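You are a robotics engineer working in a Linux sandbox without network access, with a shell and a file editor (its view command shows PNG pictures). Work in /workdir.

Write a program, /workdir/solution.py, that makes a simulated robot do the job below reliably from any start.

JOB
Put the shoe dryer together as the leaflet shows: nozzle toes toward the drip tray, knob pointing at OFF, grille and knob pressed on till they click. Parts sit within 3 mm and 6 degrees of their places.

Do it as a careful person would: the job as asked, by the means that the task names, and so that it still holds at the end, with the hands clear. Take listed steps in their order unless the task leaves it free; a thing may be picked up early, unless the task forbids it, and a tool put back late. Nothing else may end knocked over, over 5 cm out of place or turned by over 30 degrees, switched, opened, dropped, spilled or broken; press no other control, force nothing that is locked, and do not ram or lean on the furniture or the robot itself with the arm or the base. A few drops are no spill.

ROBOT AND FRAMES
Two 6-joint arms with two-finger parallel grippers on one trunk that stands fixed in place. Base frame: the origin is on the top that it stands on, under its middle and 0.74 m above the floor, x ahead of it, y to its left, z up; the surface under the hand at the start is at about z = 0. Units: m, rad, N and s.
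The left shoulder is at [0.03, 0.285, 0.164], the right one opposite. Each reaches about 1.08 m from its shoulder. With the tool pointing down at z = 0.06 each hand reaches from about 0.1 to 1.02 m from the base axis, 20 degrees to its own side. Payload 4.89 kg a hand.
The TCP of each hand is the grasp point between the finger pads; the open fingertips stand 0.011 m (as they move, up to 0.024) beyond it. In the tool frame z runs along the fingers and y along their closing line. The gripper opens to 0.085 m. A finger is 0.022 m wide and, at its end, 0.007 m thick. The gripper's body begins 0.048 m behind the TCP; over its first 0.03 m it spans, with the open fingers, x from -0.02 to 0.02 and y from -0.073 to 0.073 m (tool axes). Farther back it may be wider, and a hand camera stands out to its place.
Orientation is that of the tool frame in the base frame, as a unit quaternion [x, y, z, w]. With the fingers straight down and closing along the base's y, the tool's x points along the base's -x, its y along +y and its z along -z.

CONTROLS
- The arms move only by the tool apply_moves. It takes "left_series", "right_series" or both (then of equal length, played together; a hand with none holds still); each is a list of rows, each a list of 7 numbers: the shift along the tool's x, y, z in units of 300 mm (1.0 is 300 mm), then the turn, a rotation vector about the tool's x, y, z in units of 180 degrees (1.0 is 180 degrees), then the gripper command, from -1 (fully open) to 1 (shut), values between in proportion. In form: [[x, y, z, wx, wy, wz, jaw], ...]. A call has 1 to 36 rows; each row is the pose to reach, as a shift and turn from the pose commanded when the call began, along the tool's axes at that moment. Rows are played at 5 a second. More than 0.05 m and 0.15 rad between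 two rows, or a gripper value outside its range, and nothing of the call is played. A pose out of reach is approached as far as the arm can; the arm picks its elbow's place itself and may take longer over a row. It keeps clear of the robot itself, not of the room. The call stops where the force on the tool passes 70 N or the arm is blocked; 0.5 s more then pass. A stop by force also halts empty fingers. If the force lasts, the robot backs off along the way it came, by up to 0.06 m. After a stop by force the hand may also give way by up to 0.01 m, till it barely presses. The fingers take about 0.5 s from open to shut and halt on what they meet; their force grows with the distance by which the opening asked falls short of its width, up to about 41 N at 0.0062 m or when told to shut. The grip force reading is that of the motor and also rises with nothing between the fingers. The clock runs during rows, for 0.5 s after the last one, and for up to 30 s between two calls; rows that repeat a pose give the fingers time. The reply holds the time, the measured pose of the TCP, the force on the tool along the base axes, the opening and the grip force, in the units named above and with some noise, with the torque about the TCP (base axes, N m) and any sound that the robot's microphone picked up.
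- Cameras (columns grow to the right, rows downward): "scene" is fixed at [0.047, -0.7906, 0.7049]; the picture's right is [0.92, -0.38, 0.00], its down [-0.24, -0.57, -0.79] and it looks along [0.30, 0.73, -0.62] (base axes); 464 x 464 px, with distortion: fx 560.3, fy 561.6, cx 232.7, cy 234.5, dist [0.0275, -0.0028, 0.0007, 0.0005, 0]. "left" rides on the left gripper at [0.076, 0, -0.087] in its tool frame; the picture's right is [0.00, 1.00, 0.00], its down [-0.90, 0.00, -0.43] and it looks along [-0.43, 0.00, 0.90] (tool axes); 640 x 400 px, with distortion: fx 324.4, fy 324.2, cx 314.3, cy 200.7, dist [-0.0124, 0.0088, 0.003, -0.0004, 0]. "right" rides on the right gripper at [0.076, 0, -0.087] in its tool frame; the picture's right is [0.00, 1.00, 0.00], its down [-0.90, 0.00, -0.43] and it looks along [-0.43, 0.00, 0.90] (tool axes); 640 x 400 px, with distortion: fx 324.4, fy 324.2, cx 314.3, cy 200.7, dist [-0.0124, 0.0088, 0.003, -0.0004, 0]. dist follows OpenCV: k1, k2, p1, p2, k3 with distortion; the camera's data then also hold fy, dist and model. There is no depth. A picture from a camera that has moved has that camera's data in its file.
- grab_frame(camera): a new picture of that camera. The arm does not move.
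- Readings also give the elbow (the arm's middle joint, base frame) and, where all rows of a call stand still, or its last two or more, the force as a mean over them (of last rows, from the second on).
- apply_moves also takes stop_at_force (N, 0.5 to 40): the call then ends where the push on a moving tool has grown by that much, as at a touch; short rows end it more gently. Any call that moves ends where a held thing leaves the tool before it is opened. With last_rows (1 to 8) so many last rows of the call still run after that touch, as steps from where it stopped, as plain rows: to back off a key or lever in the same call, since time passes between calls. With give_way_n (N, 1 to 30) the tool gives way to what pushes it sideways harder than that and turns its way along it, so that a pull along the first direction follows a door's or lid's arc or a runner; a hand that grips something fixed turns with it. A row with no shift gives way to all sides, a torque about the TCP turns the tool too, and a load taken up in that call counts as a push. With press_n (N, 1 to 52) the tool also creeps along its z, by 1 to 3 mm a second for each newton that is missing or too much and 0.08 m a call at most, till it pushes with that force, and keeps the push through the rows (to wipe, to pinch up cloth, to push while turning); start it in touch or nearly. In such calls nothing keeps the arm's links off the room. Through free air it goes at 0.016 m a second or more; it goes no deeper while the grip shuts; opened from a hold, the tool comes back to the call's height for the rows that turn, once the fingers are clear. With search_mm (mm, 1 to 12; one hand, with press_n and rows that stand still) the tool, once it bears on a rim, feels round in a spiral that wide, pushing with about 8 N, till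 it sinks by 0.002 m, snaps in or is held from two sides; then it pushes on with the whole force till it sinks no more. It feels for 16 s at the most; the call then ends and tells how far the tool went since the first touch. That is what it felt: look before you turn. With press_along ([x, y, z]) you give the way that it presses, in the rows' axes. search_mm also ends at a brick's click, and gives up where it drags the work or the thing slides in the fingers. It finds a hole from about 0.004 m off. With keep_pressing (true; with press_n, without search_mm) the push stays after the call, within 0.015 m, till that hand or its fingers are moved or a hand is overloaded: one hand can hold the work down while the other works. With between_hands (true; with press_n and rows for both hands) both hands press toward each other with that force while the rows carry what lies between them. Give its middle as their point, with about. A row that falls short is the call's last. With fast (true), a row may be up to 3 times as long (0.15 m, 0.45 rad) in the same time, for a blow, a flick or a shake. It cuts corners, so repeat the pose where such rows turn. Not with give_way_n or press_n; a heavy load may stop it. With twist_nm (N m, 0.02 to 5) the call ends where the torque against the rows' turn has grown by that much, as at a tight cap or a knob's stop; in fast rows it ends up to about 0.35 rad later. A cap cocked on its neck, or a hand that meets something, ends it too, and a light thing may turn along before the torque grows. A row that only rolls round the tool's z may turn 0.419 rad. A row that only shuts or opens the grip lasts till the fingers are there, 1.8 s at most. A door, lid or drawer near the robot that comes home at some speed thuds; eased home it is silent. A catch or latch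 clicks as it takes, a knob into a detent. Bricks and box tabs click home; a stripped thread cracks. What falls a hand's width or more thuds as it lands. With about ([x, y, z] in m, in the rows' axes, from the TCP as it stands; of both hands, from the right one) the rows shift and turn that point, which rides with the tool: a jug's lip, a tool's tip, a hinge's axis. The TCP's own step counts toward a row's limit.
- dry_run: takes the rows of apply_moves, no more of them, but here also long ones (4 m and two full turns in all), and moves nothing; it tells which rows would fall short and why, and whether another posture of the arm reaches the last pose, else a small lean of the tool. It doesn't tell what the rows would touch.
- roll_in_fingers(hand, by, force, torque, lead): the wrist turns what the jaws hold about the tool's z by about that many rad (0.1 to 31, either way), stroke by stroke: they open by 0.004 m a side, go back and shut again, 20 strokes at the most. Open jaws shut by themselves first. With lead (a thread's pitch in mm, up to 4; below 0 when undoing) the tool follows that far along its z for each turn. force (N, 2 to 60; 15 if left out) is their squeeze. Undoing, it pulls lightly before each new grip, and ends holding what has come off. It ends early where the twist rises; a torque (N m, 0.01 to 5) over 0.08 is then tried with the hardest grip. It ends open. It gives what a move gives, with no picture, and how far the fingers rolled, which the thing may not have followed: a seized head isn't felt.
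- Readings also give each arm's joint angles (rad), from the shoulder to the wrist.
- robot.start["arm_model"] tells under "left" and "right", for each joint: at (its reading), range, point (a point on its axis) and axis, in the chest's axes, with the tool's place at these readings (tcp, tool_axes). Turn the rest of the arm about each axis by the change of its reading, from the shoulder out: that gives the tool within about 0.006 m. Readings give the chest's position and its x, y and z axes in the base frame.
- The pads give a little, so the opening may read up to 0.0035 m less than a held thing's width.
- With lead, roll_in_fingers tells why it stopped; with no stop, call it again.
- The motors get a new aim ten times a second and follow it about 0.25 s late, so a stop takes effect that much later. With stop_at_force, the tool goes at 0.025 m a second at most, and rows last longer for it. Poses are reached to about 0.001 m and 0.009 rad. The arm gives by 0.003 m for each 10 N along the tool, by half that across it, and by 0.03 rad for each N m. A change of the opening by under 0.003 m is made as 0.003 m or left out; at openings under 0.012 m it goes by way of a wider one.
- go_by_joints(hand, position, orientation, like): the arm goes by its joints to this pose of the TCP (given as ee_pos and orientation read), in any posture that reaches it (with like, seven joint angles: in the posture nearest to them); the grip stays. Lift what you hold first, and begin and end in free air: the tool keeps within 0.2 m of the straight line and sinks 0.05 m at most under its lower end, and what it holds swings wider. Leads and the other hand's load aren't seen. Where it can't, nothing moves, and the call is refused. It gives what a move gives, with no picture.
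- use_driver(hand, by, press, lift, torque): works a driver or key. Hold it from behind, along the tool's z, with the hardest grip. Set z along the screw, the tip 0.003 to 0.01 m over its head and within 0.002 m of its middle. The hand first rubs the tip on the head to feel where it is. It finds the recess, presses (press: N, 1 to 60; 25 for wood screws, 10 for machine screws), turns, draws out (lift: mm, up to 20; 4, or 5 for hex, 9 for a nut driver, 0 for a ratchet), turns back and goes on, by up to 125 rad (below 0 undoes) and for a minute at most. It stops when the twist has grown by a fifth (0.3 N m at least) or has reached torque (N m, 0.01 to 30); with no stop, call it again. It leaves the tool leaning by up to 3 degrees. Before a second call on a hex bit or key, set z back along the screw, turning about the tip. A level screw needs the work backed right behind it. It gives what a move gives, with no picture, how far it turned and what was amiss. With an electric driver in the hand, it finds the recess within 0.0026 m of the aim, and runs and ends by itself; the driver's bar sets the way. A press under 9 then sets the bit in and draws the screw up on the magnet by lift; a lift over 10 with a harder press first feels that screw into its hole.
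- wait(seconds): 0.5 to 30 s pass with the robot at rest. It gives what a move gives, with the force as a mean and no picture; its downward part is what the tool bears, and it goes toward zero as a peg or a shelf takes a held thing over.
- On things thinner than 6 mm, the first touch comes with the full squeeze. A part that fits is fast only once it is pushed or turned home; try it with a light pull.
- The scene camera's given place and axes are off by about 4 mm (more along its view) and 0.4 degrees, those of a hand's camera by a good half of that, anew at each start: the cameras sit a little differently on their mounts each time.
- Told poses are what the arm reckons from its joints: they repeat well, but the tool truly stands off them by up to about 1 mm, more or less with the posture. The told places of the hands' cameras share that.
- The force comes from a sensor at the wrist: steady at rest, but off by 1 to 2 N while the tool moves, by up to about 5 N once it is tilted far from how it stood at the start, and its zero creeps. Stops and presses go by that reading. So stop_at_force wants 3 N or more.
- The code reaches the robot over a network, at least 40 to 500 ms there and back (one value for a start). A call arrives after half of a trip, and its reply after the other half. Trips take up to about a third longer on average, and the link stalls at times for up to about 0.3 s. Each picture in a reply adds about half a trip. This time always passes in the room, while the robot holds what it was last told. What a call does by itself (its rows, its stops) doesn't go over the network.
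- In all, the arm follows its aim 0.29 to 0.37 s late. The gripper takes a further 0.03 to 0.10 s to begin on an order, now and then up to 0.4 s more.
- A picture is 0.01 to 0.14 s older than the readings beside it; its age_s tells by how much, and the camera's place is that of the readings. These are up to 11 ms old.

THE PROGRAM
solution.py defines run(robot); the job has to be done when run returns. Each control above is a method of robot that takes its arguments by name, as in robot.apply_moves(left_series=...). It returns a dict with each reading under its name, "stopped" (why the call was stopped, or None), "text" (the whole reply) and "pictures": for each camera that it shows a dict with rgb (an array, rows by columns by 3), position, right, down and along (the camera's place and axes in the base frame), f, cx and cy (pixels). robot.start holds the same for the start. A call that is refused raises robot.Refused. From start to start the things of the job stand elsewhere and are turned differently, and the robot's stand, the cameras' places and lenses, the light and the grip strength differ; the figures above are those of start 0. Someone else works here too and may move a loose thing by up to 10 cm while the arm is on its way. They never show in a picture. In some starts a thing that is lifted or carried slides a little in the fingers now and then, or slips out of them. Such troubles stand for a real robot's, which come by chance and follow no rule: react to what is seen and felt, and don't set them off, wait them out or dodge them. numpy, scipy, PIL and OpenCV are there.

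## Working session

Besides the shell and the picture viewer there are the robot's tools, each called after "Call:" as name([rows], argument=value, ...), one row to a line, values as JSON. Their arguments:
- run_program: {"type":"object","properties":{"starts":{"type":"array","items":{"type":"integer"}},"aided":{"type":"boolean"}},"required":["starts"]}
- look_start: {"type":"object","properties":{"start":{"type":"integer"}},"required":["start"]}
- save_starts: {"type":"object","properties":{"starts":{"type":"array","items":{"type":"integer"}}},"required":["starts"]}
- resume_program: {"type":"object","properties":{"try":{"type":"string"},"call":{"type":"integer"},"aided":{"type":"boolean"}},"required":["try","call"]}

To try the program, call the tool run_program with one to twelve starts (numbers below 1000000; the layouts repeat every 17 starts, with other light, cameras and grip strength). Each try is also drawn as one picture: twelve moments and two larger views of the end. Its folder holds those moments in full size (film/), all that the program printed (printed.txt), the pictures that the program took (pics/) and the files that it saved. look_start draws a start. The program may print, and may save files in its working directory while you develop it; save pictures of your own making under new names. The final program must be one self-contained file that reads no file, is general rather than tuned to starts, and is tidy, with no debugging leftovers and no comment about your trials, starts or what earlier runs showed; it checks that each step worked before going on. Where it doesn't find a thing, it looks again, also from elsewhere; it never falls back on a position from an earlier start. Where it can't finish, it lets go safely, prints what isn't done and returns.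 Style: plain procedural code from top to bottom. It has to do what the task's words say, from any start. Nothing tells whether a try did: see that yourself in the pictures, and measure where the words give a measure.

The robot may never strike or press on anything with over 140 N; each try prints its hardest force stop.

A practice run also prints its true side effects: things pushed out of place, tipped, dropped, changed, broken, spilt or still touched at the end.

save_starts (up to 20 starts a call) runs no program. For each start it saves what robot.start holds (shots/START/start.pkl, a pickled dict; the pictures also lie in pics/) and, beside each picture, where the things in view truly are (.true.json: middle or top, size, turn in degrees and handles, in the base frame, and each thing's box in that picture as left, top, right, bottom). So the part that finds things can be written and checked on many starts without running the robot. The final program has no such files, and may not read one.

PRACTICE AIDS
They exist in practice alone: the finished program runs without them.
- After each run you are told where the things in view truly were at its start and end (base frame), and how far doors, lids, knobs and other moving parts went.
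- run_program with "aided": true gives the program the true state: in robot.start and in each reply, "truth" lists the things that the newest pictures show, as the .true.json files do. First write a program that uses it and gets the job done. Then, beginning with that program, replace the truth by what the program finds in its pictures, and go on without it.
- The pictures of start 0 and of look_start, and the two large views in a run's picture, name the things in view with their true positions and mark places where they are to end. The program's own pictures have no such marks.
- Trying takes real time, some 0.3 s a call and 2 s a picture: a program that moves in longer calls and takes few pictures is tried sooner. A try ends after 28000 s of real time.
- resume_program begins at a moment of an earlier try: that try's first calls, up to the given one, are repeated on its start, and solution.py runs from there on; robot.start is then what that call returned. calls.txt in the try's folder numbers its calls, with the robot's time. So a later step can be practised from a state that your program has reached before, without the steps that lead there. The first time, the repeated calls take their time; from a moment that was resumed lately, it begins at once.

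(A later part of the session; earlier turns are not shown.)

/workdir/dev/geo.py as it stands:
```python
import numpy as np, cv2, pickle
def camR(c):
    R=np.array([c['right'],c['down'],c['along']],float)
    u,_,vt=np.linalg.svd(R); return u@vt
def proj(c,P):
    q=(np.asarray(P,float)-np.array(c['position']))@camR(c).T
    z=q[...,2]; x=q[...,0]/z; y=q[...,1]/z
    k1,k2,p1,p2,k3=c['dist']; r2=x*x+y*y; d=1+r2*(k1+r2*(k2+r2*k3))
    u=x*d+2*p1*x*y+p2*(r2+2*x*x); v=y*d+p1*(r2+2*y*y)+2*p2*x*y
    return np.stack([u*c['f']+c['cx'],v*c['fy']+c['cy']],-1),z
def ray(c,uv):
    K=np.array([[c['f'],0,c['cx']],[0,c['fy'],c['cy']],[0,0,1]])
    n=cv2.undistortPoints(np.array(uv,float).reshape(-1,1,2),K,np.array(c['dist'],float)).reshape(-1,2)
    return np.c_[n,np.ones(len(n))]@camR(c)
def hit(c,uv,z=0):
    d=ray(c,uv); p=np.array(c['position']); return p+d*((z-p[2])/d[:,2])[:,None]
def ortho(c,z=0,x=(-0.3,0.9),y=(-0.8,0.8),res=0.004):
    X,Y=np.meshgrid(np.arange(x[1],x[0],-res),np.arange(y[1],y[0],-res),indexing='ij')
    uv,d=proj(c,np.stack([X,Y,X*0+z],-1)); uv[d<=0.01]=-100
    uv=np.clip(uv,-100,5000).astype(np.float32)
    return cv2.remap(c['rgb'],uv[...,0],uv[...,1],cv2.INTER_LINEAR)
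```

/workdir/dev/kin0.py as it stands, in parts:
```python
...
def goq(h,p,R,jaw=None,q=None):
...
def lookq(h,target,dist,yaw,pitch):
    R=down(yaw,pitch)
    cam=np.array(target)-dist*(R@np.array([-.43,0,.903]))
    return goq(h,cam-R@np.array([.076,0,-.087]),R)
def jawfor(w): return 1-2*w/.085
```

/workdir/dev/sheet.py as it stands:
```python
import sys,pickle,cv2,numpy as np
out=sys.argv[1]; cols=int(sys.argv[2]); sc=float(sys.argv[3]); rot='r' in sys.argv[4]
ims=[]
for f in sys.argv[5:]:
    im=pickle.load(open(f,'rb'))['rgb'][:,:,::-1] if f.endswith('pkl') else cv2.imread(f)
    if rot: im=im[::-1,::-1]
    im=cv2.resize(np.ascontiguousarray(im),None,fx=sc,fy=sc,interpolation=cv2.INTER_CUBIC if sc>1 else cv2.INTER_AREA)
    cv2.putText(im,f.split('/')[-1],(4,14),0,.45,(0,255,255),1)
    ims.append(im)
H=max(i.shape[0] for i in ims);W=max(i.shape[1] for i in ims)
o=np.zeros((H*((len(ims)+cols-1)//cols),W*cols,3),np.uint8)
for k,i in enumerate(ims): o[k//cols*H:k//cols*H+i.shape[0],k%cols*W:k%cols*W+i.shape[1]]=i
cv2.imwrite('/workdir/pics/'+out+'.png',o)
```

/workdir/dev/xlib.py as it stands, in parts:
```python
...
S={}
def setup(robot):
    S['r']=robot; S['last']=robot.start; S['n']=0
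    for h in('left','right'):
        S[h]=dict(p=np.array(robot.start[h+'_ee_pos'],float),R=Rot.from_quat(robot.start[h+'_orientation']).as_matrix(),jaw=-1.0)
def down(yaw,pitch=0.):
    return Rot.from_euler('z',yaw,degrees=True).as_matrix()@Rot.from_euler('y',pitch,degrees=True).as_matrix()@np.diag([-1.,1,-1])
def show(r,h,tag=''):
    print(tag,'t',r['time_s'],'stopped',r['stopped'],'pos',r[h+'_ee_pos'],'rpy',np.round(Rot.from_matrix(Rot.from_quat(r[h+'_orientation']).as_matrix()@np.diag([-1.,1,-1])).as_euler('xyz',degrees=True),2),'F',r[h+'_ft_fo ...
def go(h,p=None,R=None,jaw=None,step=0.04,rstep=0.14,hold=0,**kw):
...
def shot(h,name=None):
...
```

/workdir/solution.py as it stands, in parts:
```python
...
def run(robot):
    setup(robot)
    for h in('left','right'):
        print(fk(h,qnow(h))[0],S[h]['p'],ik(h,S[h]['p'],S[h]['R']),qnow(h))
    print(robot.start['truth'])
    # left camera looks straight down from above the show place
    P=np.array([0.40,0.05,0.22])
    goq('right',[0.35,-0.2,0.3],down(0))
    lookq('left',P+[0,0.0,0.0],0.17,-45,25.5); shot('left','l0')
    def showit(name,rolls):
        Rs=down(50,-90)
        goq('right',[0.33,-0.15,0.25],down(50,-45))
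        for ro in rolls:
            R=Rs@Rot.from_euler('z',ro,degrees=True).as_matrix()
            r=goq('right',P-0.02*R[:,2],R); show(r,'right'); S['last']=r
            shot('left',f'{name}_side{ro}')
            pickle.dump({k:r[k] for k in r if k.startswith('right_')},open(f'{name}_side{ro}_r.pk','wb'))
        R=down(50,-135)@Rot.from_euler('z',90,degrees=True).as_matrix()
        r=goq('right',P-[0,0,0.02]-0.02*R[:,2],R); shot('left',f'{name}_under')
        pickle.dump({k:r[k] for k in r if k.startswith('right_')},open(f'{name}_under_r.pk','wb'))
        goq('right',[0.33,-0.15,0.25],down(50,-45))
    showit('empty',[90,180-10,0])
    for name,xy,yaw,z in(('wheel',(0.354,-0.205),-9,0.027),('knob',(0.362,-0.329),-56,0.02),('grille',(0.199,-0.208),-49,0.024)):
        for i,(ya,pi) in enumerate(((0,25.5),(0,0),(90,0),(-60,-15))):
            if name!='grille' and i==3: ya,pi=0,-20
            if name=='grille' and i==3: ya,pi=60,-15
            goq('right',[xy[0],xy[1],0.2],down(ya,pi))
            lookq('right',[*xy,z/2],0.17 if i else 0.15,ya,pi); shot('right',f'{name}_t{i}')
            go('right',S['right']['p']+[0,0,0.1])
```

Call:
run_program(starts=[5], aided=true)

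```text
start 5: the program ran to its end; ended at 12 s after 5 calls; force stops 1, the hardest at 73 N; side effects: none; picture: runs/004_start5/film.png
truly, at the start (base frame, m): dryer body middle [0.303, 0.053, 0.04], turned -90.0 degrees; fan wheel middle [0.354, -0.205, 0.014], turned -9.0 degrees; charcoal filter middle [0.455, 0.4, 0.027], turned 106.0 degrees; drip tray middle [0.24, 0.384, 0.011], turned -75.0 degrees; air tube middle [0.453, -0.016, 0.048], turned 141.0 degrees; air tube middle [0.109, 0.17, 0.048], turned 151.0 degrees; air tube middle [0.409, 0.268, 0.048], turned -180.0 degrees; air tube middle [0.441, 0.058, 0.048], turned -5.0 degrees; shoe nozzle middle [0.443, -0.191, 0.049], turned -7.0 degrees; shoe nozzle middle [0.504, -0.33, 0.049], turned -167.0 degrees; fan grille middle [0.199, -0.208, 0.012], turned -49.0 degrees; timer knob middle [0.362, -0.329, 0.01], turned -56.0 degrees; dryer leaflet middle [0.617, 0.053, 0.133], turned -90.0 degrees
truly, at the end (base frame, m): dryer body middle [0.303, 0.053, 0.04], turned -90.0 degrees; fan wheel middle [0.354, -0.205, 0.014], turned -9.0 degrees; charcoal filter middle [0.455, 0.4, 0.027], turned 106.0 degrees; drip tray middle [0.24, 0.384, 0.011], turned -75.0 degrees; air tube middle [0.453, -0.016, 0.048], turned 141.0 degrees; air tube middle [0.109, 0.17, 0.048], turned 151.0 degrees; air tube middle [0.409, 0.268, 0.048], turned -180.0 degrees; air tube middle [0.441, 0.058, 0.048], turned -5.0 degrees; shoe nozzle middle [0.443, -0.191, 0.049], turned -7.0 degrees; shoe nozzle middle [0.504, -0.33, 0.049], turned -167.0 degrees; fan grille middle [0.199, -0.208, 0.012], turned -49.0 degrees; timer knob middle [0.362, -0.329, 0.01], turned -56.0 degrees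; dryer leaflet middle [0.617, 0.053, 0.133], turned -90.0 degrees
 'size': [0.014, 0.07, 0.054], 'yaw': 106.0, 'tilt': 0, 'foot_top_z': [0.0, 0.054]}, {'name': 'drip tray', 'centre': [0.24, 0.384, 0.011], 'size': [0.26, 0.045, 0.022], 'yaw': -75.0, 'tilt': 0, 'foot_top_z': [0.0, 0.022]}, {'name': 'air tube', 'centre': [0.453, -0.016, 0.048], 'size': [0.036, 0.052, 0.095], 'yaw': 141.0, 'tilt': 0, 'foot_top_z': [0.0, 0.095]}, {'name': 'air tube', 'centre': [0.109, 0.17, 0.048], 'size': [0.036, 0.052, 0.095], 'yaw': 151.0, 'tilt': 0, 'foot_top_z': [0.0, 0.095]}, {'name': 'air tube', 'centre': [0.409, 0.268, 0.048], 'size': [0.036, 0.052, 0.095], 'yaw': -180.0, 'tilt': 0, 'foot_top_z': [0.0, 0.095]}, {'name': 'air tube', 'centre': [0.441, 0.058, 0.048], 'size': [0.036, 0.052, 0.095], 'yaw': -5.0, 'tilt': 0, 'foot_top_z': [0.0, 0.095]}, {'name': 'shoe nozzle', 'centre': [0.443, -0.191, 0.049], 'size': [0.042, 0.08, 0.099], 'yaw': -7.0, 'tilt': 0, 'foot_top_z': [0.0, 0.099]}, {'name': 'shoe nozzle', 'centre': [0.504, -0.33, 0.049], 'size': [0.042, 0.08, 0.099], 'yaw': -167.0, 'tilt': 0, 'foot_top_z': [0.0, 0.099]}, {'name': 'fan grille', 'centre': [0.199, -0.208, 0.012], 'size': [0.082, 0.082, 0.024], 'yaw': -49.0, 'tilt': 0, 'foot_top_z': [0.0, 0.024]}, {'name': 'timer knob', 'centre': [0.362, -0.329, 0.01], 'size': [0.031, 0.032, 0.02], 'yaw': -56.0, 'tilt': 0, 'foot_top_z': [0.0, 0.02]}, {'name': 'dryer leaflet', 'centre': [0.617, 0.053, 0.133], 'size': [0.42, 0.193, 0.265], 'yaw': -90.0, 'tilt': 0, 'foot_top_z': [0.0, 0.265]}]
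time_s: 12.0
left_ee_pos: [0.4254, 0.0456, 0.2805]
left_orientation: [0.404, 0.891, 0.054, -0.198]
left_ft_force: [0.9, 3.6, 0.8]
left_ft_torque: [-0.29, 0.08, 0.0]
left_grip_width: 0.0851
left_grasp_force: 0.0
left_joint angles: [0.564, 0.293, 0.0, 1.351, 1.232, 1.623, -0.278]
left_elbow: [0.1598, 0.3481, 0.5709]
right_ee_pos: [0.4261, -0.0241, 0.2576]
right_orientation: [0.096, 0.748, 0.555, 0.352]
right_ft_force: [0.8, -6.6, -0.8]
right_ft_torque: [0.09, 0.02, 0.54]
right_grip_width: 0.0851
right_grasp_force: 0.0
right_joint angles: [0.318, 0.326, 0.0, 2.515, 4.25, 1.018, 1.047]
right_elbow: [0.1871, -0.3711, 0.567]
right joints allow a turn about the tool's z of: [1.92, -4.014]
chest position: [0.0, -0.0, 0.1641]
chest axes: [[1.0, 0.0, 0.0], [0.0, 1.0, 0.0], [0.0, 0.0, 1.0]]
stops so far: 1, the hardest at 73 N
stopped in row 12 (right hand): the force on the tool passed its limit at 73 N (the readings are from after the stop) (hand on the other arm); the commanded pose is now the measured one
```

```bash
cd /workdir; head -c 600 runs/004_start5/printed.txt; python3 - <<'E'
s=open('solution.py').read()
s=s.replace("    print(robot.start['truth'])\n","")
s=s.replace("lookq('left',P+[0,0.0,0.0],0.17,-45,25.5)","lookq('left',P+[0.02,0.02,0.0],0.23,20,25.5)")
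s=s.replace("P=np.array([0.40,0.05,0.22])","P=np.array([0.40,0.05,0.24])")
s=s.replace("showit('empty',[90,180-10,0])","showit('empty',[0,90,-90])")
s=s.replace("        R=down(50,-135)@","        return goq('right',[0.33,-0.15,0.25],down(50,-45))\n        R=down(50,-135)@")
open('solution.py','w').write(s)
E
```

```text
[0.52115061 0.42336158 0.31464235] [0.5217 0.4237 0.3147] [-0.30247296 -0.11566754  1.76168819  1.64602066  1.57079633 -0.30047296] [-0.302 -0.117  1.763  1.646  1.571 -0.302]
[ 0.55663685 -0.06665191  0.34609007] [ 0.5568 -0.0662  0.3463] [0.3965754  0.24453594 1.29598508 1.54129354 1.56895155 0.39657611] [0.396 0.244 1.297 1.541 1.569 0.396]
[{'name': 'dryer body', 'centre': [0.303, 0.053, 0.04], 'size': [0.32, 0.18, 0.08], 'yaw': -90.0, 'tilt': 0, 'foot_top_z': [0.0, 0.08]}, {'name': 'fan wheel', 'centre': [0.354, -0.205, 0.014], 'size': [0.062, 0.064, 0.027], 'yaw': -9.0, 'tilt': 0, 'foot_
```

Call:
run_program(starts=[5], aided=true)

```text
start 5: the program ran to its end; ended at 106 s after 59 calls; force stops 0; side effects: none; picture: runs/005_start5/film.png
truly, at the start (base frame, m): dryer body middle [0.303, 0.053, 0.04], turned -90.0 degrees; fan wheel middle [0.354, -0.205, 0.014], turned -9.0 degrees; charcoal filter middle [0.455, 0.4, 0.027], turned 106.0 degrees; drip tray middle [0.24, 0.384, 0.011], turned -75.0 degrees; air tube middle [0.453, -0.016, 0.048], turned 141.0 degrees; air tube middle [0.109, 0.17, 0.048], turned 151.0 degrees; air tube middle [0.409, 0.268, 0.048], turned -180.0 degrees; air tube middle [0.441, 0.058, 0.048], turned -5.0 degrees; shoe nozzle middle [0.443, -0.191, 0.049], turned -7.0 degrees; shoe nozzle middle [0.504, -0.33, 0.049], turned -167.0 degrees; fan grille middle [0.199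, -0.208, 0.012], turned -49.0 degrees; timer knob middle [0.362, -0.329, 0.01], turned -56.0 degrees; dryer leaflet middle [0.617, 0.053, 0.133], turned -90.0 degrees
truly, at the end (base frame, m): dryer body middle [0.303, 0.053, 0.04], turned -90.0 degrees; fan wheel middle [0.354, -0.205, 0.014], turned -9.0 degrees; charcoal filter middle [0.455, 0.4, 0.027], turned 106.0 degrees; drip tray middle [0.24, 0.384, 0.011], turned -75.0 degrees; air tube middle [0.453, -0.016, 0.048], turned 141.0 degrees; air tube middle [0.109, 0.17, 0.048], turned 151.0 degrees; air tube middle [0.409, 0.268, 0.048], turned -180.0 degrees; air tube middle [0.441, 0.058, 0.048], turned -5.0 degrees; shoe nozzle middle [0.443, -0.191, 0.049], turned -7.0 degrees; shoe nozzle middle [0.504, -0.33, 0.049], turned -167.0 degrees; fan grille middle [0.199, -0.208, 0.012], turned -49.0 degrees; timer knob middle [0.362, -0.329, 0.01], turned -56.0 degrees; dryer leaflet middle [0.617, 0.053, 0.133], turned -90.0 degrees
[0.52115061 0.42336158 0.31464235] [0.5217 0.4237 0.3147] [-0.30247296 -0.11566754  1.76168819  1.64602066  1.57079633 -0.30047296] [-0.302 -0.117  1.763  1.646  1.571 -0.302]
[ 0.55663685 -0.06665191  0.34609007] [ 0.5568 -0.0662  0.3463] [0.3965754  0.24453594 1.29598508 1.54129354 1.56895155 0.39657611] [0.396 0.244 1.297 1.541 1.569 0.396]
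 t 11.2 stopped None pos [0.3869, 0.0346, 0.2402] rpy [-65.03 -89.92 114.97] F [2.9, -3.2, 2.7] T [-0.34, 0.28, 0.48] w 0.0851 gf 0.2 q [0.571, 0.55, 0.0, 2.419, 4.54, 1.269, -0.002] [] []
 t 15.3 stopped None pos [0.3869, 0.0346, 0.2398] rpy [ 90.05   0.1  -39.95] F [2.5, -3.0, 2.3] T [-0.3, 0.25, 0.41] w 0.0851 gf 0.1 q [0.569, 0.553, 0.0, 2.419, 4.543, 1.265, 1.573] [] []
 t 21.8 stopped None pos [0.3868, 0.0346, 0.2399] rpy [-90.     0.   139.95] F [3.0, -2.3, 2.1] T [-0.27, 0.23, 0.41] w 0.0851 gf 0.1 q [0.571, 0.55, 0.0, 2.419, 4.54, 1.267, -1.571] [] []
```

```bash
cd /workdir/runs/005_start5; python3 - <<'E'
import sys; sys.path.insert(0,'/workdir/dev')
from geo import *
from scipy.spatial.transform import Rotation as Rot
ims=[]
for ro,ax in((0,1),(90,0),(-90,0)):
    c=pickle.load(open(f'empty_side{ro}.pkl','rb')); r=pickle.load(open(f'empty_side{ro}_r.pk','rb'))
    R=Rot.from_quat(r['right_orientation']).as_matrix(); p=np.array(r['right_ee_pos'])
    A,Z=np.meshgrid(np.arange(-.125,.125,.0005),np.arange(-.3,.04,.0005))
    P=p+A[...,None]*R[:,ax]+Z[...,None]*R[:,2]
    uv,_=proj(c,P); o=cv2.remap(c['rgb'],uv[...,0].astype('f4'),uv[...,1].astype('f4'),cv2.INTER_CUBIC)[:,:,::-1]
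    o=(255*(o/255.)**.6).astype('u1').copy()
    for a in np.arange(-.12,.125,.02): 
        x=int((a+.125)/.0005); o[::4,x]=(0,255,0); cv2.putText(o,f'{a*1000:.0f}',(x-10,670),0,.35,(0,255,255))
    for z in np.arange(-.28,.04,.02): 
        y=int((z+.3)/.0005); o[y,::4]=(0,255,0); cv2.putText(o,f'{z*1000:.0f}',(0,y),0,.35,(0,255,255))
    ims.append(o)
cv2.imwrite('/workdir/pics/a.png',np.hstack(ims))
ims=[]
for n in('wheel','knob','grille'):
    row=[]
    for i in range(4):
        c=pickle.load(open(f'{n}_t{i}.pkl','rb')); w=100 if n!='knob' else 50
        im=c['rgb'][200-w:200+w,314-w:314+w,::-1]
        im=(255*(im/255.)**.65).astype('u1')
        row.append(cv2.resize(im,(380,380),interpolation=cv2.INTER_CUBIC))
    ims.append(np.hstack(row))
cv2.imwrite('/workdir/pics/b.png',np.vstack(ims))
E
```

```text
(no output)
```

View /workdir/pics/a.png

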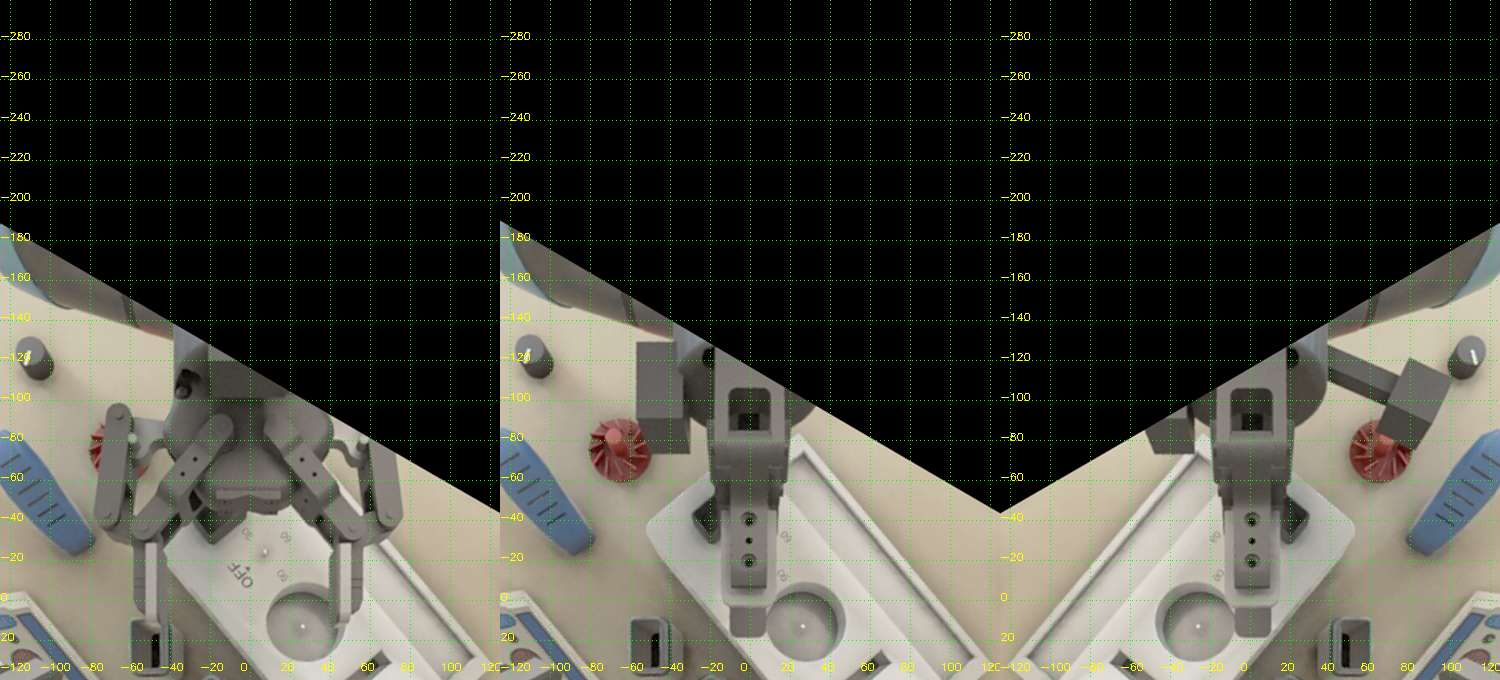

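View /workdir/pics/b.png

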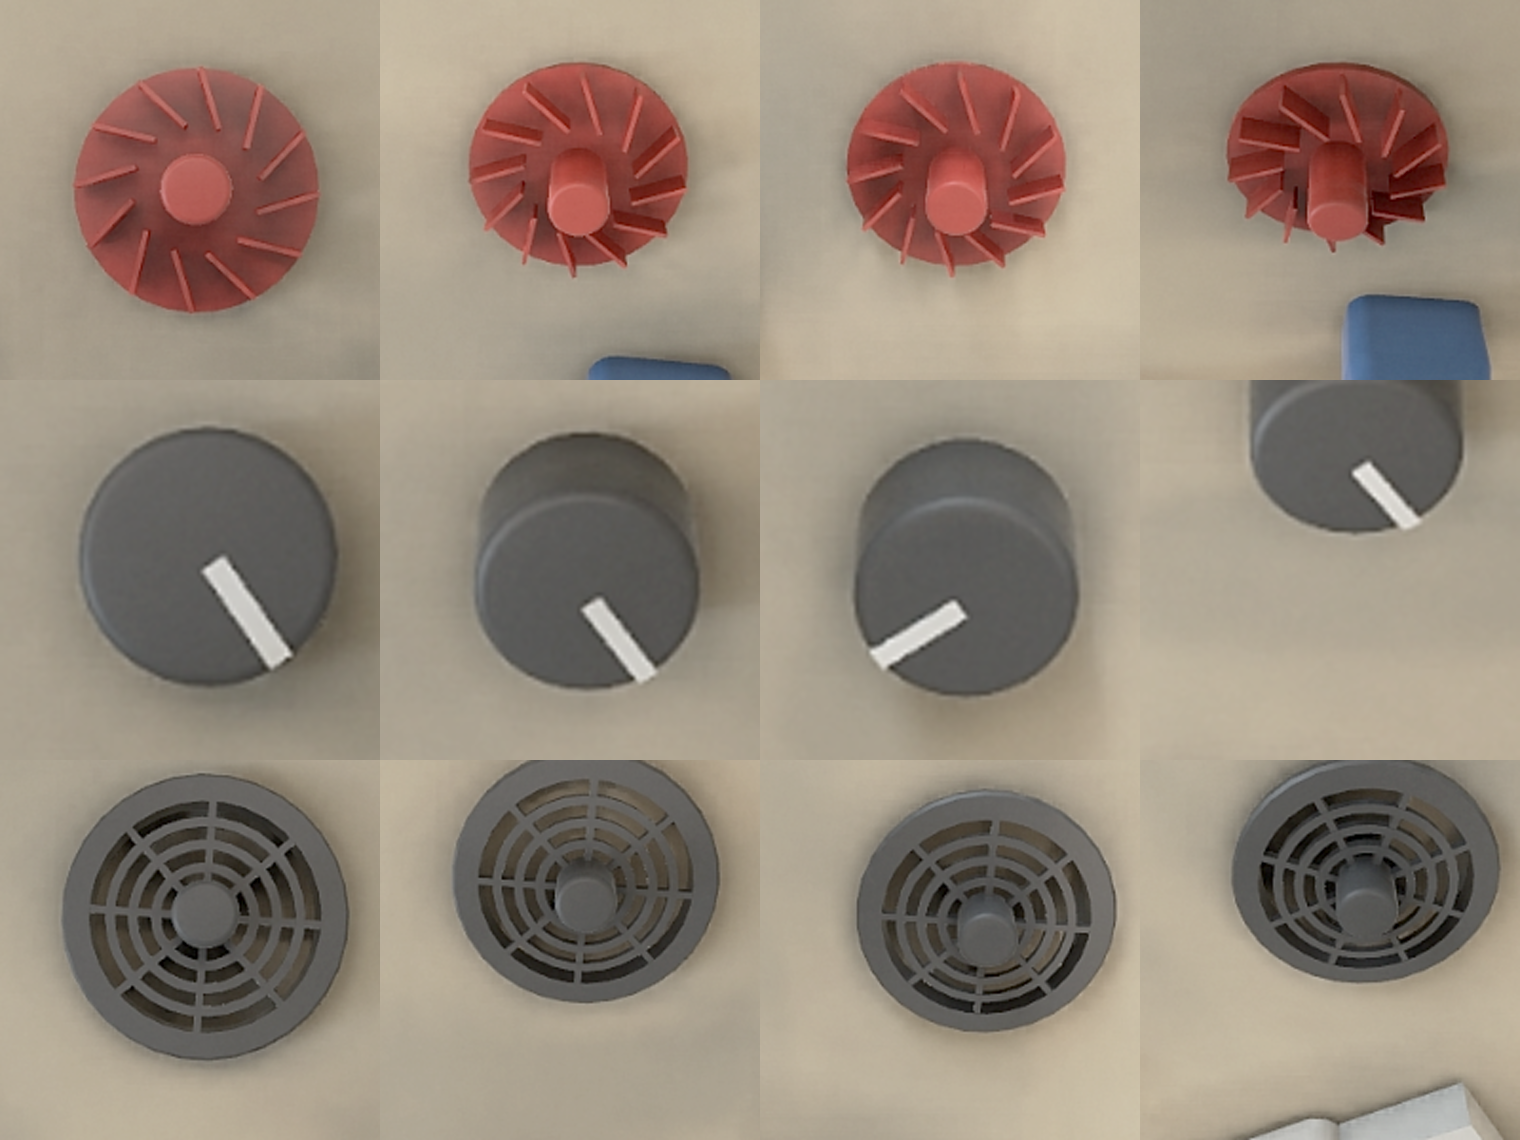

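```bash
cd /workdir
cat dev/xlib.py dev/kin0.py > solution.py; cat >> solution.py <<'E'
def run(robot):
    setup(robot)
    P=np.array([0.38,0.03,0.30])
    def rec(name):
        shot('left',name); pickle.dump({k:S['last'][k] for k in S['last'] if k.startswith('right_')},open(name+'_r.pk','wb'))
    goq('right',[0.35,-0.2,0.3],down(0))
    for name,xy,yaw,tipz,w,dz in(('wheel',(0.354,-0.205),0,0.015,0.04,0.025),('knob',(0.362,-0.329),34,0.006,0.055,0.02),('grille',(0.199,-0.208),40,0.013,0.04,0.025),('tube',(0.453,-0.016),51,0.06,0.06,0.04),('nozzle',(0.443,-0.191),83,0.05,0.07,0.03)):
        goq('right',[*xy,0.2],down(yaw),jaw=jawfor(w))
        r=go('right',[*xy,tipz+0.024],step=0.02,hold=1); show(r,'right',name)
        r=go('right',jaw=1,hold=3); show(r,'right',name)
        r=go('right',[*xy,0.22],hold=1); show(r,'right',name); shot('right',name+'_held')
        lookq('left',P+[0.02,0.02,0.0],0.20,20,25.5)
        goq('right',[0.33,-0.15,0.28],down(50,-45))
        for ro in(0,-90):
            R=down(50,-90)@Rot.from_euler('z',ro,degrees=True).as_matrix()
            if ro: goq('right',P-dz*R[:,2]-[0,0,.03],S['right']['R']); goq('right',P-dz*R[:,2]-[0,0,.03],R)
            goq('right',P-dz*R[:,2],R); rec(f'{name}_side{ro}')
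        goq('right',P-dz*R[:,2]-[0,0,.03],R); goq('right',P-dz*R[:,2]-[0,0,.03],down(50,-90))
        lookq('left',P+[0.06,0.08,0.05],0.20,50,60)
        lookq('left',P+[0.01,0.01,-0.03],0.19,50,95); rec(f'{name}_under')
        lookq('left',P+[0.06,0.12,0.05],0.22,20,25)
        goq('right',[0.33,-0.15,0.28],down(50,-45))
        goq('right',[*xy,0.22],down(yaw))
        go('right',[*xy,tipz+0.025],step=0.02,hold=1)
        go('right',jaw=jawfor(w),hold=2)
        go('right',[*xy,0.22])
    goq('right',[0.4,-0.3,0.3],down(0))
    k=0
    for tgt,d,ya,pi in(((0.33,0.053,0.06),0.24,0,25.5),((0.33,0.13,0.06),0.16,0,25.5),((0.33,0.053,0.06),0.16,0,25.5),((0.33,-0.03,0.06),0.16,0,25.5),((0.25,0.12,0.02),0.2,0,25.5),((0.25,-0.02,0.02),0.2,0,25.5),
        ((0.33,-0.03,0.06),0.17,0,-20),((0.33,0.053,0.05),0.17,0,0),((0.33,0.13,0.06),0.17,0,-20),((0.28,0.053,0.04),0.25,0,-20),((0.33,0.0,0.06),0.16,-90,-10),((0.33,0.11,0.06),0.16,-90,10),
        ((0.455,0.4,0.03),0.17,-30,0),((0.455,0.4,0.03),0.17,-70,-10),((0.3,0.33,0.01),0.25,-60,-10),((0.409,0.268,0.095),0.15,0,25.5),((0.409,0.268,0.06),0.17,0,-20)):
        go('left',S['left']['p']+[0,0,0.05]); 
        R=down(ya,pi); p=np.array(tgt)-d*(R@np.array([-.43,0,.903]))-R@np.array([.076,0,-.087])
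        goq('left',[p[0],p[1],max(p[2],0.2)],R); go('left',p,hold=1); shot('left',f'body{k:02d}'); k+=1
E
```

```text
(no output)
```

Call:
run_program(starts=[5], aided=true)

```text
start 5: the program ran to its end; ended at 346 s after 190 calls; force stops 0; side effects: none; picture: runs/006_start5/film.png
truly, at the start (base frame, m): dryer body middle [0.303, 0.053, 0.04], turned -90.0 degrees; fan wheel middle [0.354, -0.205, 0.014], turned -9.0 degrees; charcoal filter middle [0.455, 0.4, 0.027], turned 106.0 degrees; drip tray middle [0.24, 0.384, 0.011], turned -75.0 degrees; air tube middle [0.453, -0.016, 0.048], turned 141.0 degrees; air tube middle [0.109, 0.17, 0.048], turned 151.0 degrees; air tube middle [0.409, 0.268, 0.048], turned -180.0 degrees; air tube middle [0.441, 0.058, 0.048], turned -5.0 degrees; shoe nozzle middle [0.443, -0.191, 0.049], turned -7.0 degrees; shoe nozzle middle [0.504, -0.33, 0.049], turned -167.0 degrees; fan grille middle [0.199, -0.208, 0.012], turned -49.0 degrees; timer knob middle [0.362, -0.329, 0.01], turned -56.0 degrees; dryer leaflet middle [0.617, 0.053, 0.133], turned -90.0 degrees
truly, at the end (base frame, m): dryer body middle [0.303, 0.053, 0.04], turned -90.0 degrees; fan wheel middle [0.354, -0.205, 0.014], turned -8.0 degrees; charcoal filter middle [0.455, 0.4, 0.027], turned 106.0 degrees; drip tray middle [0.24, 0.384, 0.011], turned -75.0 degrees; air tube middle [0.451, -0.018, 0.048], turned 141.0 degrees; air tube middle [0.109, 0.17, 0.048], turned 151.0 degrees; air tube middle [0.409, 0.268, 0.048], turned -180.0 degrees; air tube middle [0.441, 0.058, 0.048], turned -5.0 degrees; shoe nozzle middle [0.445, -0.182, 0.049], turned -6.0 degrees; shoe nozzle middle [0.504, -0.33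, 0.049], turned -167.0 degrees; fan grille middle [0.2, -0.208, 0.012], turned -49.0 degrees; timer knob middle [0.36, -0.331, 0.01], turned -56.0 degrees; dryer leaflet middle [0.617, 0.053, 0.133], turned -90.0 degrees
py [ 0.11 -0.11  0.11] F [0.2, -0.3, -0.1] T [0.04, 0.02, -0.01] w 0.016 gf 38.4 q [0.253, -0.337, 0.0, 2.175, 1.84, 1.569, 0.251] [] []
knob t 58.3 stopped None pos [0.3618, -0.3295, 0.0302] rpy [ 0.19 -0.18 33.83] F [0.3, 0.2, 0.1] T [-0.02, 0.05, 0.01] w 0.0557 gf 0.1 q [-0.152, -0.119, 0.0, 2.618, 2.499, 1.566, -0.742] [] []
knob t 60.6 stopped None pos [0.3618, -0.3295, 0.0302] rpy [ 0.19 -0.18 33.83] F [0.6, 0.4, 0.2] T [-0.04, 0.08, 0.01] w 0.0307 gf 39.3 q [-0.152, -0.119, 0.0, 2.618, 2.499, 1.566, -0.744] [] []
knob t 62.7 stopped None pos [0.3616, -0.3289, 0.2199] rpy [ 0.19 -0.18 33.83] F [0.1, -0.4, 0.0] T [0.06, 0.02, -0.02] w 0.0307 gf 38.5 q [-0.15, -0.489, 0.0, 2.258, 1.77, 1.566, -0.742] [] []
grille t 107.4 stopped None pos [0.1987, -0.2081, 0.0373] rpy [ 0.32 -0.12 40.13] F [0.4, -0.5, 0.5] T [0.07, 0.05, 0.01] w 0.0403 gf 0.0 q [0.429, -0.394, 0.0, 2.751, 2.356, 1.566, -0.272] [] []
grille t 109.3 stopped None pos [0.1987, -0.208, 0.0374] rpy [ 0.32 -0.12 40.13] F [0.2, -0.2, 0.8] T [0.05, 0.02, 0.01] w 0.0179 gf 38.8 q [0.428, -0.396, 0.0, 2.751, 2.354, 1.566, -0.272] [] []
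grille t 111.5 stopped None pos [0.1994, -0.2085, 0.2203] rpy [4.000e-02 1.100e-01 4.013e+01] F [0.2, -0.6, -0.4] T [0.09, 0.04, 0.0] w 0.0179 gf 38.9 q [0.431, -0.707, 0.0, 2.34, 1.634, 1.571, -0.269] [] []
tube t 156.2 stopped None pos [0.453, -0.016, 0.084] rpy [-1.500e-01 -5.000e-02  5.103e+01] F [0.2, 0.0, 0.3] T [0.01, 0.03, 0.01] w 0.0605 gf 0.1 q [0.56, 0.328, 0.0, 1.902, 2.234, 1.573, -0.33] [] []
tube t 158.1 stopped None pos [0.453, -0.016, 0.084] rpy [-0.1  -0.21 51.03] F [0.7, -0.2, 0.2] T [0.03, 0.11, 0.02] w 0.036 gf 38.7 q [0.56, 0.328, 0.0, 1.902, 2.234, 1.573, -0.33] [] []
tube t 160.0 stopped None pos [0.4529, -0.0161, 0.22] rpy [-5.000e-02 -1.000e-01  5.103e+01] F [0.3, -0.2, -0.4] T [0.04, 0.04, 0.0] w 0.036 gf 38.3 q [0.56, 0.175, 0.0, 1.709, 1.887, 1.573, -0.33] [] []
nozzle t 204.1 stopped None pos [0.4435, -0.1912, 0.074] rpy [-0.17  0.15 83.03] F [0.4, 0.3, 0.5] T [-0.04, 0.05, 0.01] w 0.0701 gf 0.0 q [0.236, 0.099, 0.0, 2.234, 2.337, 1.574, -1.213] [] []
nozzle t 206.0 stopped None pos [0.4434, -0.1912, 0.0742] rpy [-0.17  0.15 83.03] F [0.0, 0.0, 0.5] T [0.01, 0.03, 0.0] w 0.0413 gf 39.0 q [0.236, 0.099, 0.0, 2.234, 2.337, 1.574, -1.213] [] []
nozzle t 207.9 stopped None pos [0.4431, -0.1911, 0.2199] rpy [-0.17  0.15 83.03] F [0.2, -0.5, -0.6] T [0.08, 0.03, -0.01] w 0.0413 gf 38.5 q [0.236, -0.11, 0.0, 2.004, 1.897, 1.574, -1.213] [] []
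```

```bash
cd /workdir/runs/006_start5; python3 - <<'E'
import sys; sys.path.insert(0,'/workdir/dev')
from geo import *
from scipy.spatial.transform import Rotation as Rot
rows=[[],[],[]]
for n in('wheel','knob','grille','tube','nozzle'):
  for j,(ro,ax) in enumerate(((0,1),(-90,0))):
    c=pickle.load(open(f'{n}_side{ro}.pkl','rb')); r=pickle.load(open(f'{n}_side{ro}_r.pk','rb'))
    R=Rot.from_quat(r['right_orientation']).as_matrix(); p=np.array(r['right_ee_pos'])
    res=.0003
    A,Z=np.meshgrid(np.arange(-.048,.048,res),np.arange(-.03,.095,res))
    P=p+A[...,None]*R[:,ax]+Z[...,None]*R[:,2]
    uv,_=proj(c,P); o=cv2.remap(c['rgb'],uv[...,0].astype('f4'),uv[...,1].astype('f4'),cv2.INTER_CUBIC)[:,:,::-1]
    o=(255*(o/255.)**.55).astype('u1').copy()
    for a in np.arange(-.04,.045,.01): 
        x=int(round((a+.048)/res)); o[::6,x]=(0,255,0); cv2.putText(o,f'{a*1000:.0f}',(x-10,410),0,.3,(0,255,255))
    for z in np.arange(-.02,.09,.01): 
        y=int(round((z+.03)/res)); o[y,::6]=(0,255,0); cv2.putText(o,f'{z*1000:.0f}',(0,y),0,.3,(0,255,255))
    rows[j].append(o)
  c=pickle.load(open(f'{n}_under.pkl','rb'))
  rows[2].append(cv2.resize((255*(c['rgb'][50:260,214:424,::-1]/255.)**.5).astype('u1'),(o.shape[1],o.shape[1]),interpolation=cv2.INTER_CUBIC))
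cv2.imwrite('/workdir/pics/a.png',np.vstack([np.hstack(r) for r in rows]))
E
python3 /workdir/dev/sheet.py b 3 0.8 r *_held.pkl
```

```text
(no output)
```

View /workdir/pics/a.png

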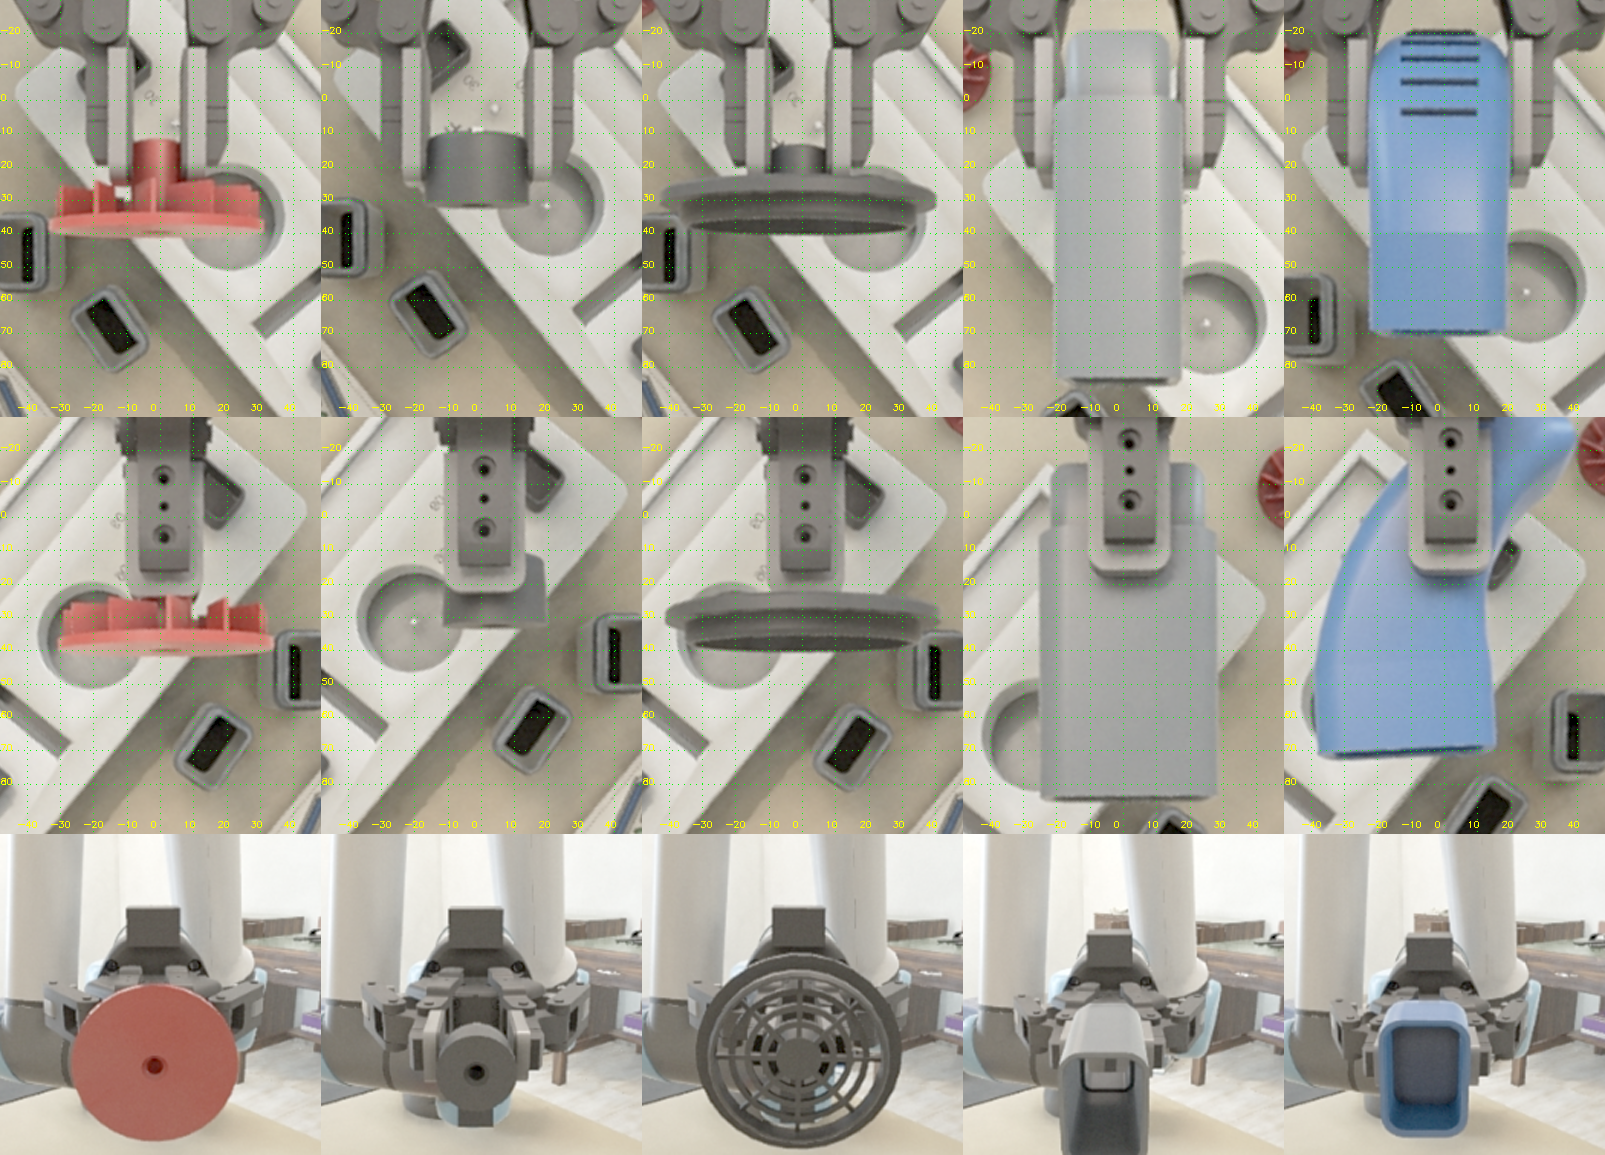

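View /workdir/pics/b.png

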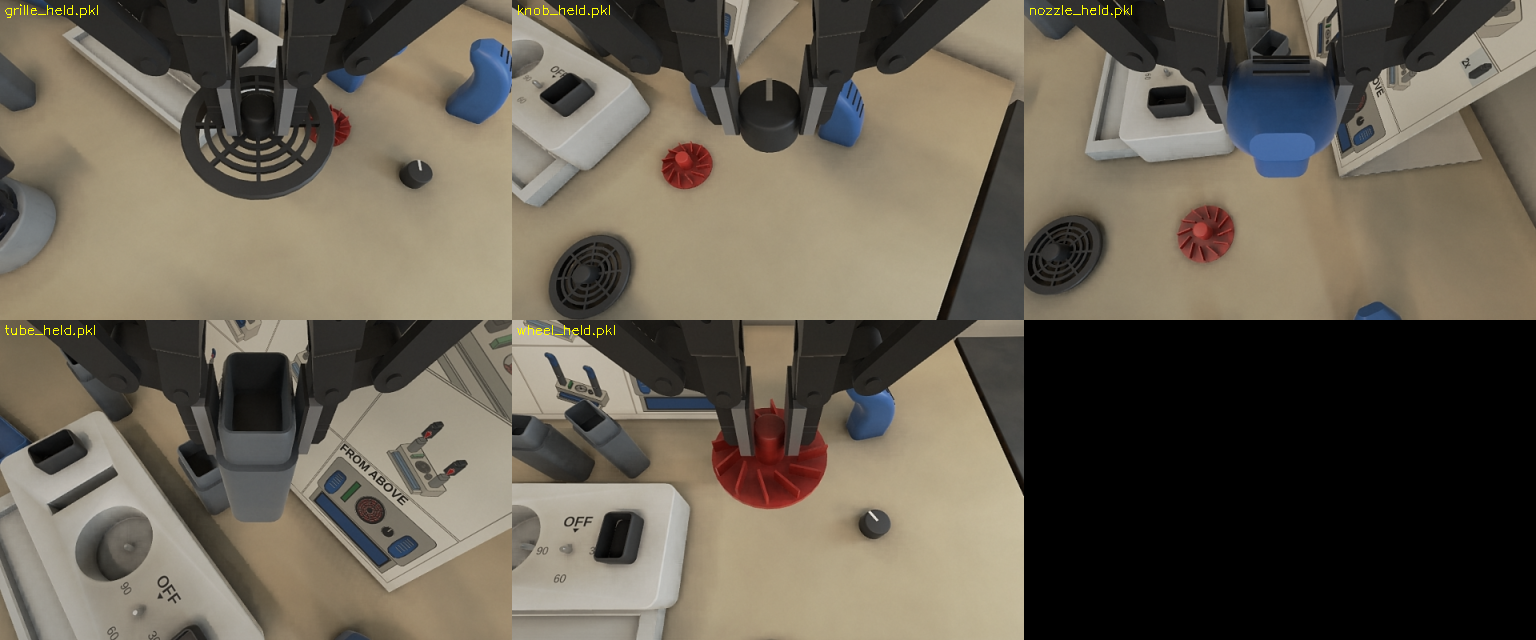

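```bash
cd /workdir/runs/006_start5; python3 - <<'E'
import sys; sys.path.insert(0,'/workdir/dev')
from geo import *
# body frame: local x = -Y, local y = +X, origin at bbox centre
def rect(c,z,x=(-.17,.17),y=(-.1,.1),res=.00022):
    A,B=np.meshgrid(np.arange(*x,res),np.arange(y[1],y[0],-res))
    P=np.stack([0.303+B,0.053-A,A*0+z],-1)
    uv,_=proj(c,P); o=cv2.remap(c['rgb'],uv[...,0].astype('f4'),uv[...,1].astype('f4'),cv2.INTER_CUBIC)[:,:,::-1].copy()
    for a in np.arange(np.ceil(x[0]*50)/50,x[1],.02): 
        u=int(round((a-x[0])/res)); o[::6,u]=(0,160,0); cv2.putText(o,f'{a*1000:.0f}',(u-10,10),0,.4,(0,255,255))
    for a in np.arange(np.ceil(y[0]*50+.01)/50,y[1],.02): 
        u=int(round((y[1]-a)/res)); o[u,::6]=(0,160,0); cv2.putText(o,f'{a*1000:.0f}',(0,u),0,.4,(0,255,255))
    return o
cv2.imwrite('/workdir/pics/a.png',rect(pickle.load(open('body00.pkl','rb')),0.06))
E
python3 /workdir/dev/sheet.py b 3 0.85 r body0[4-9].pkl body1[0-5].pkl
```

```text
(no output)
```

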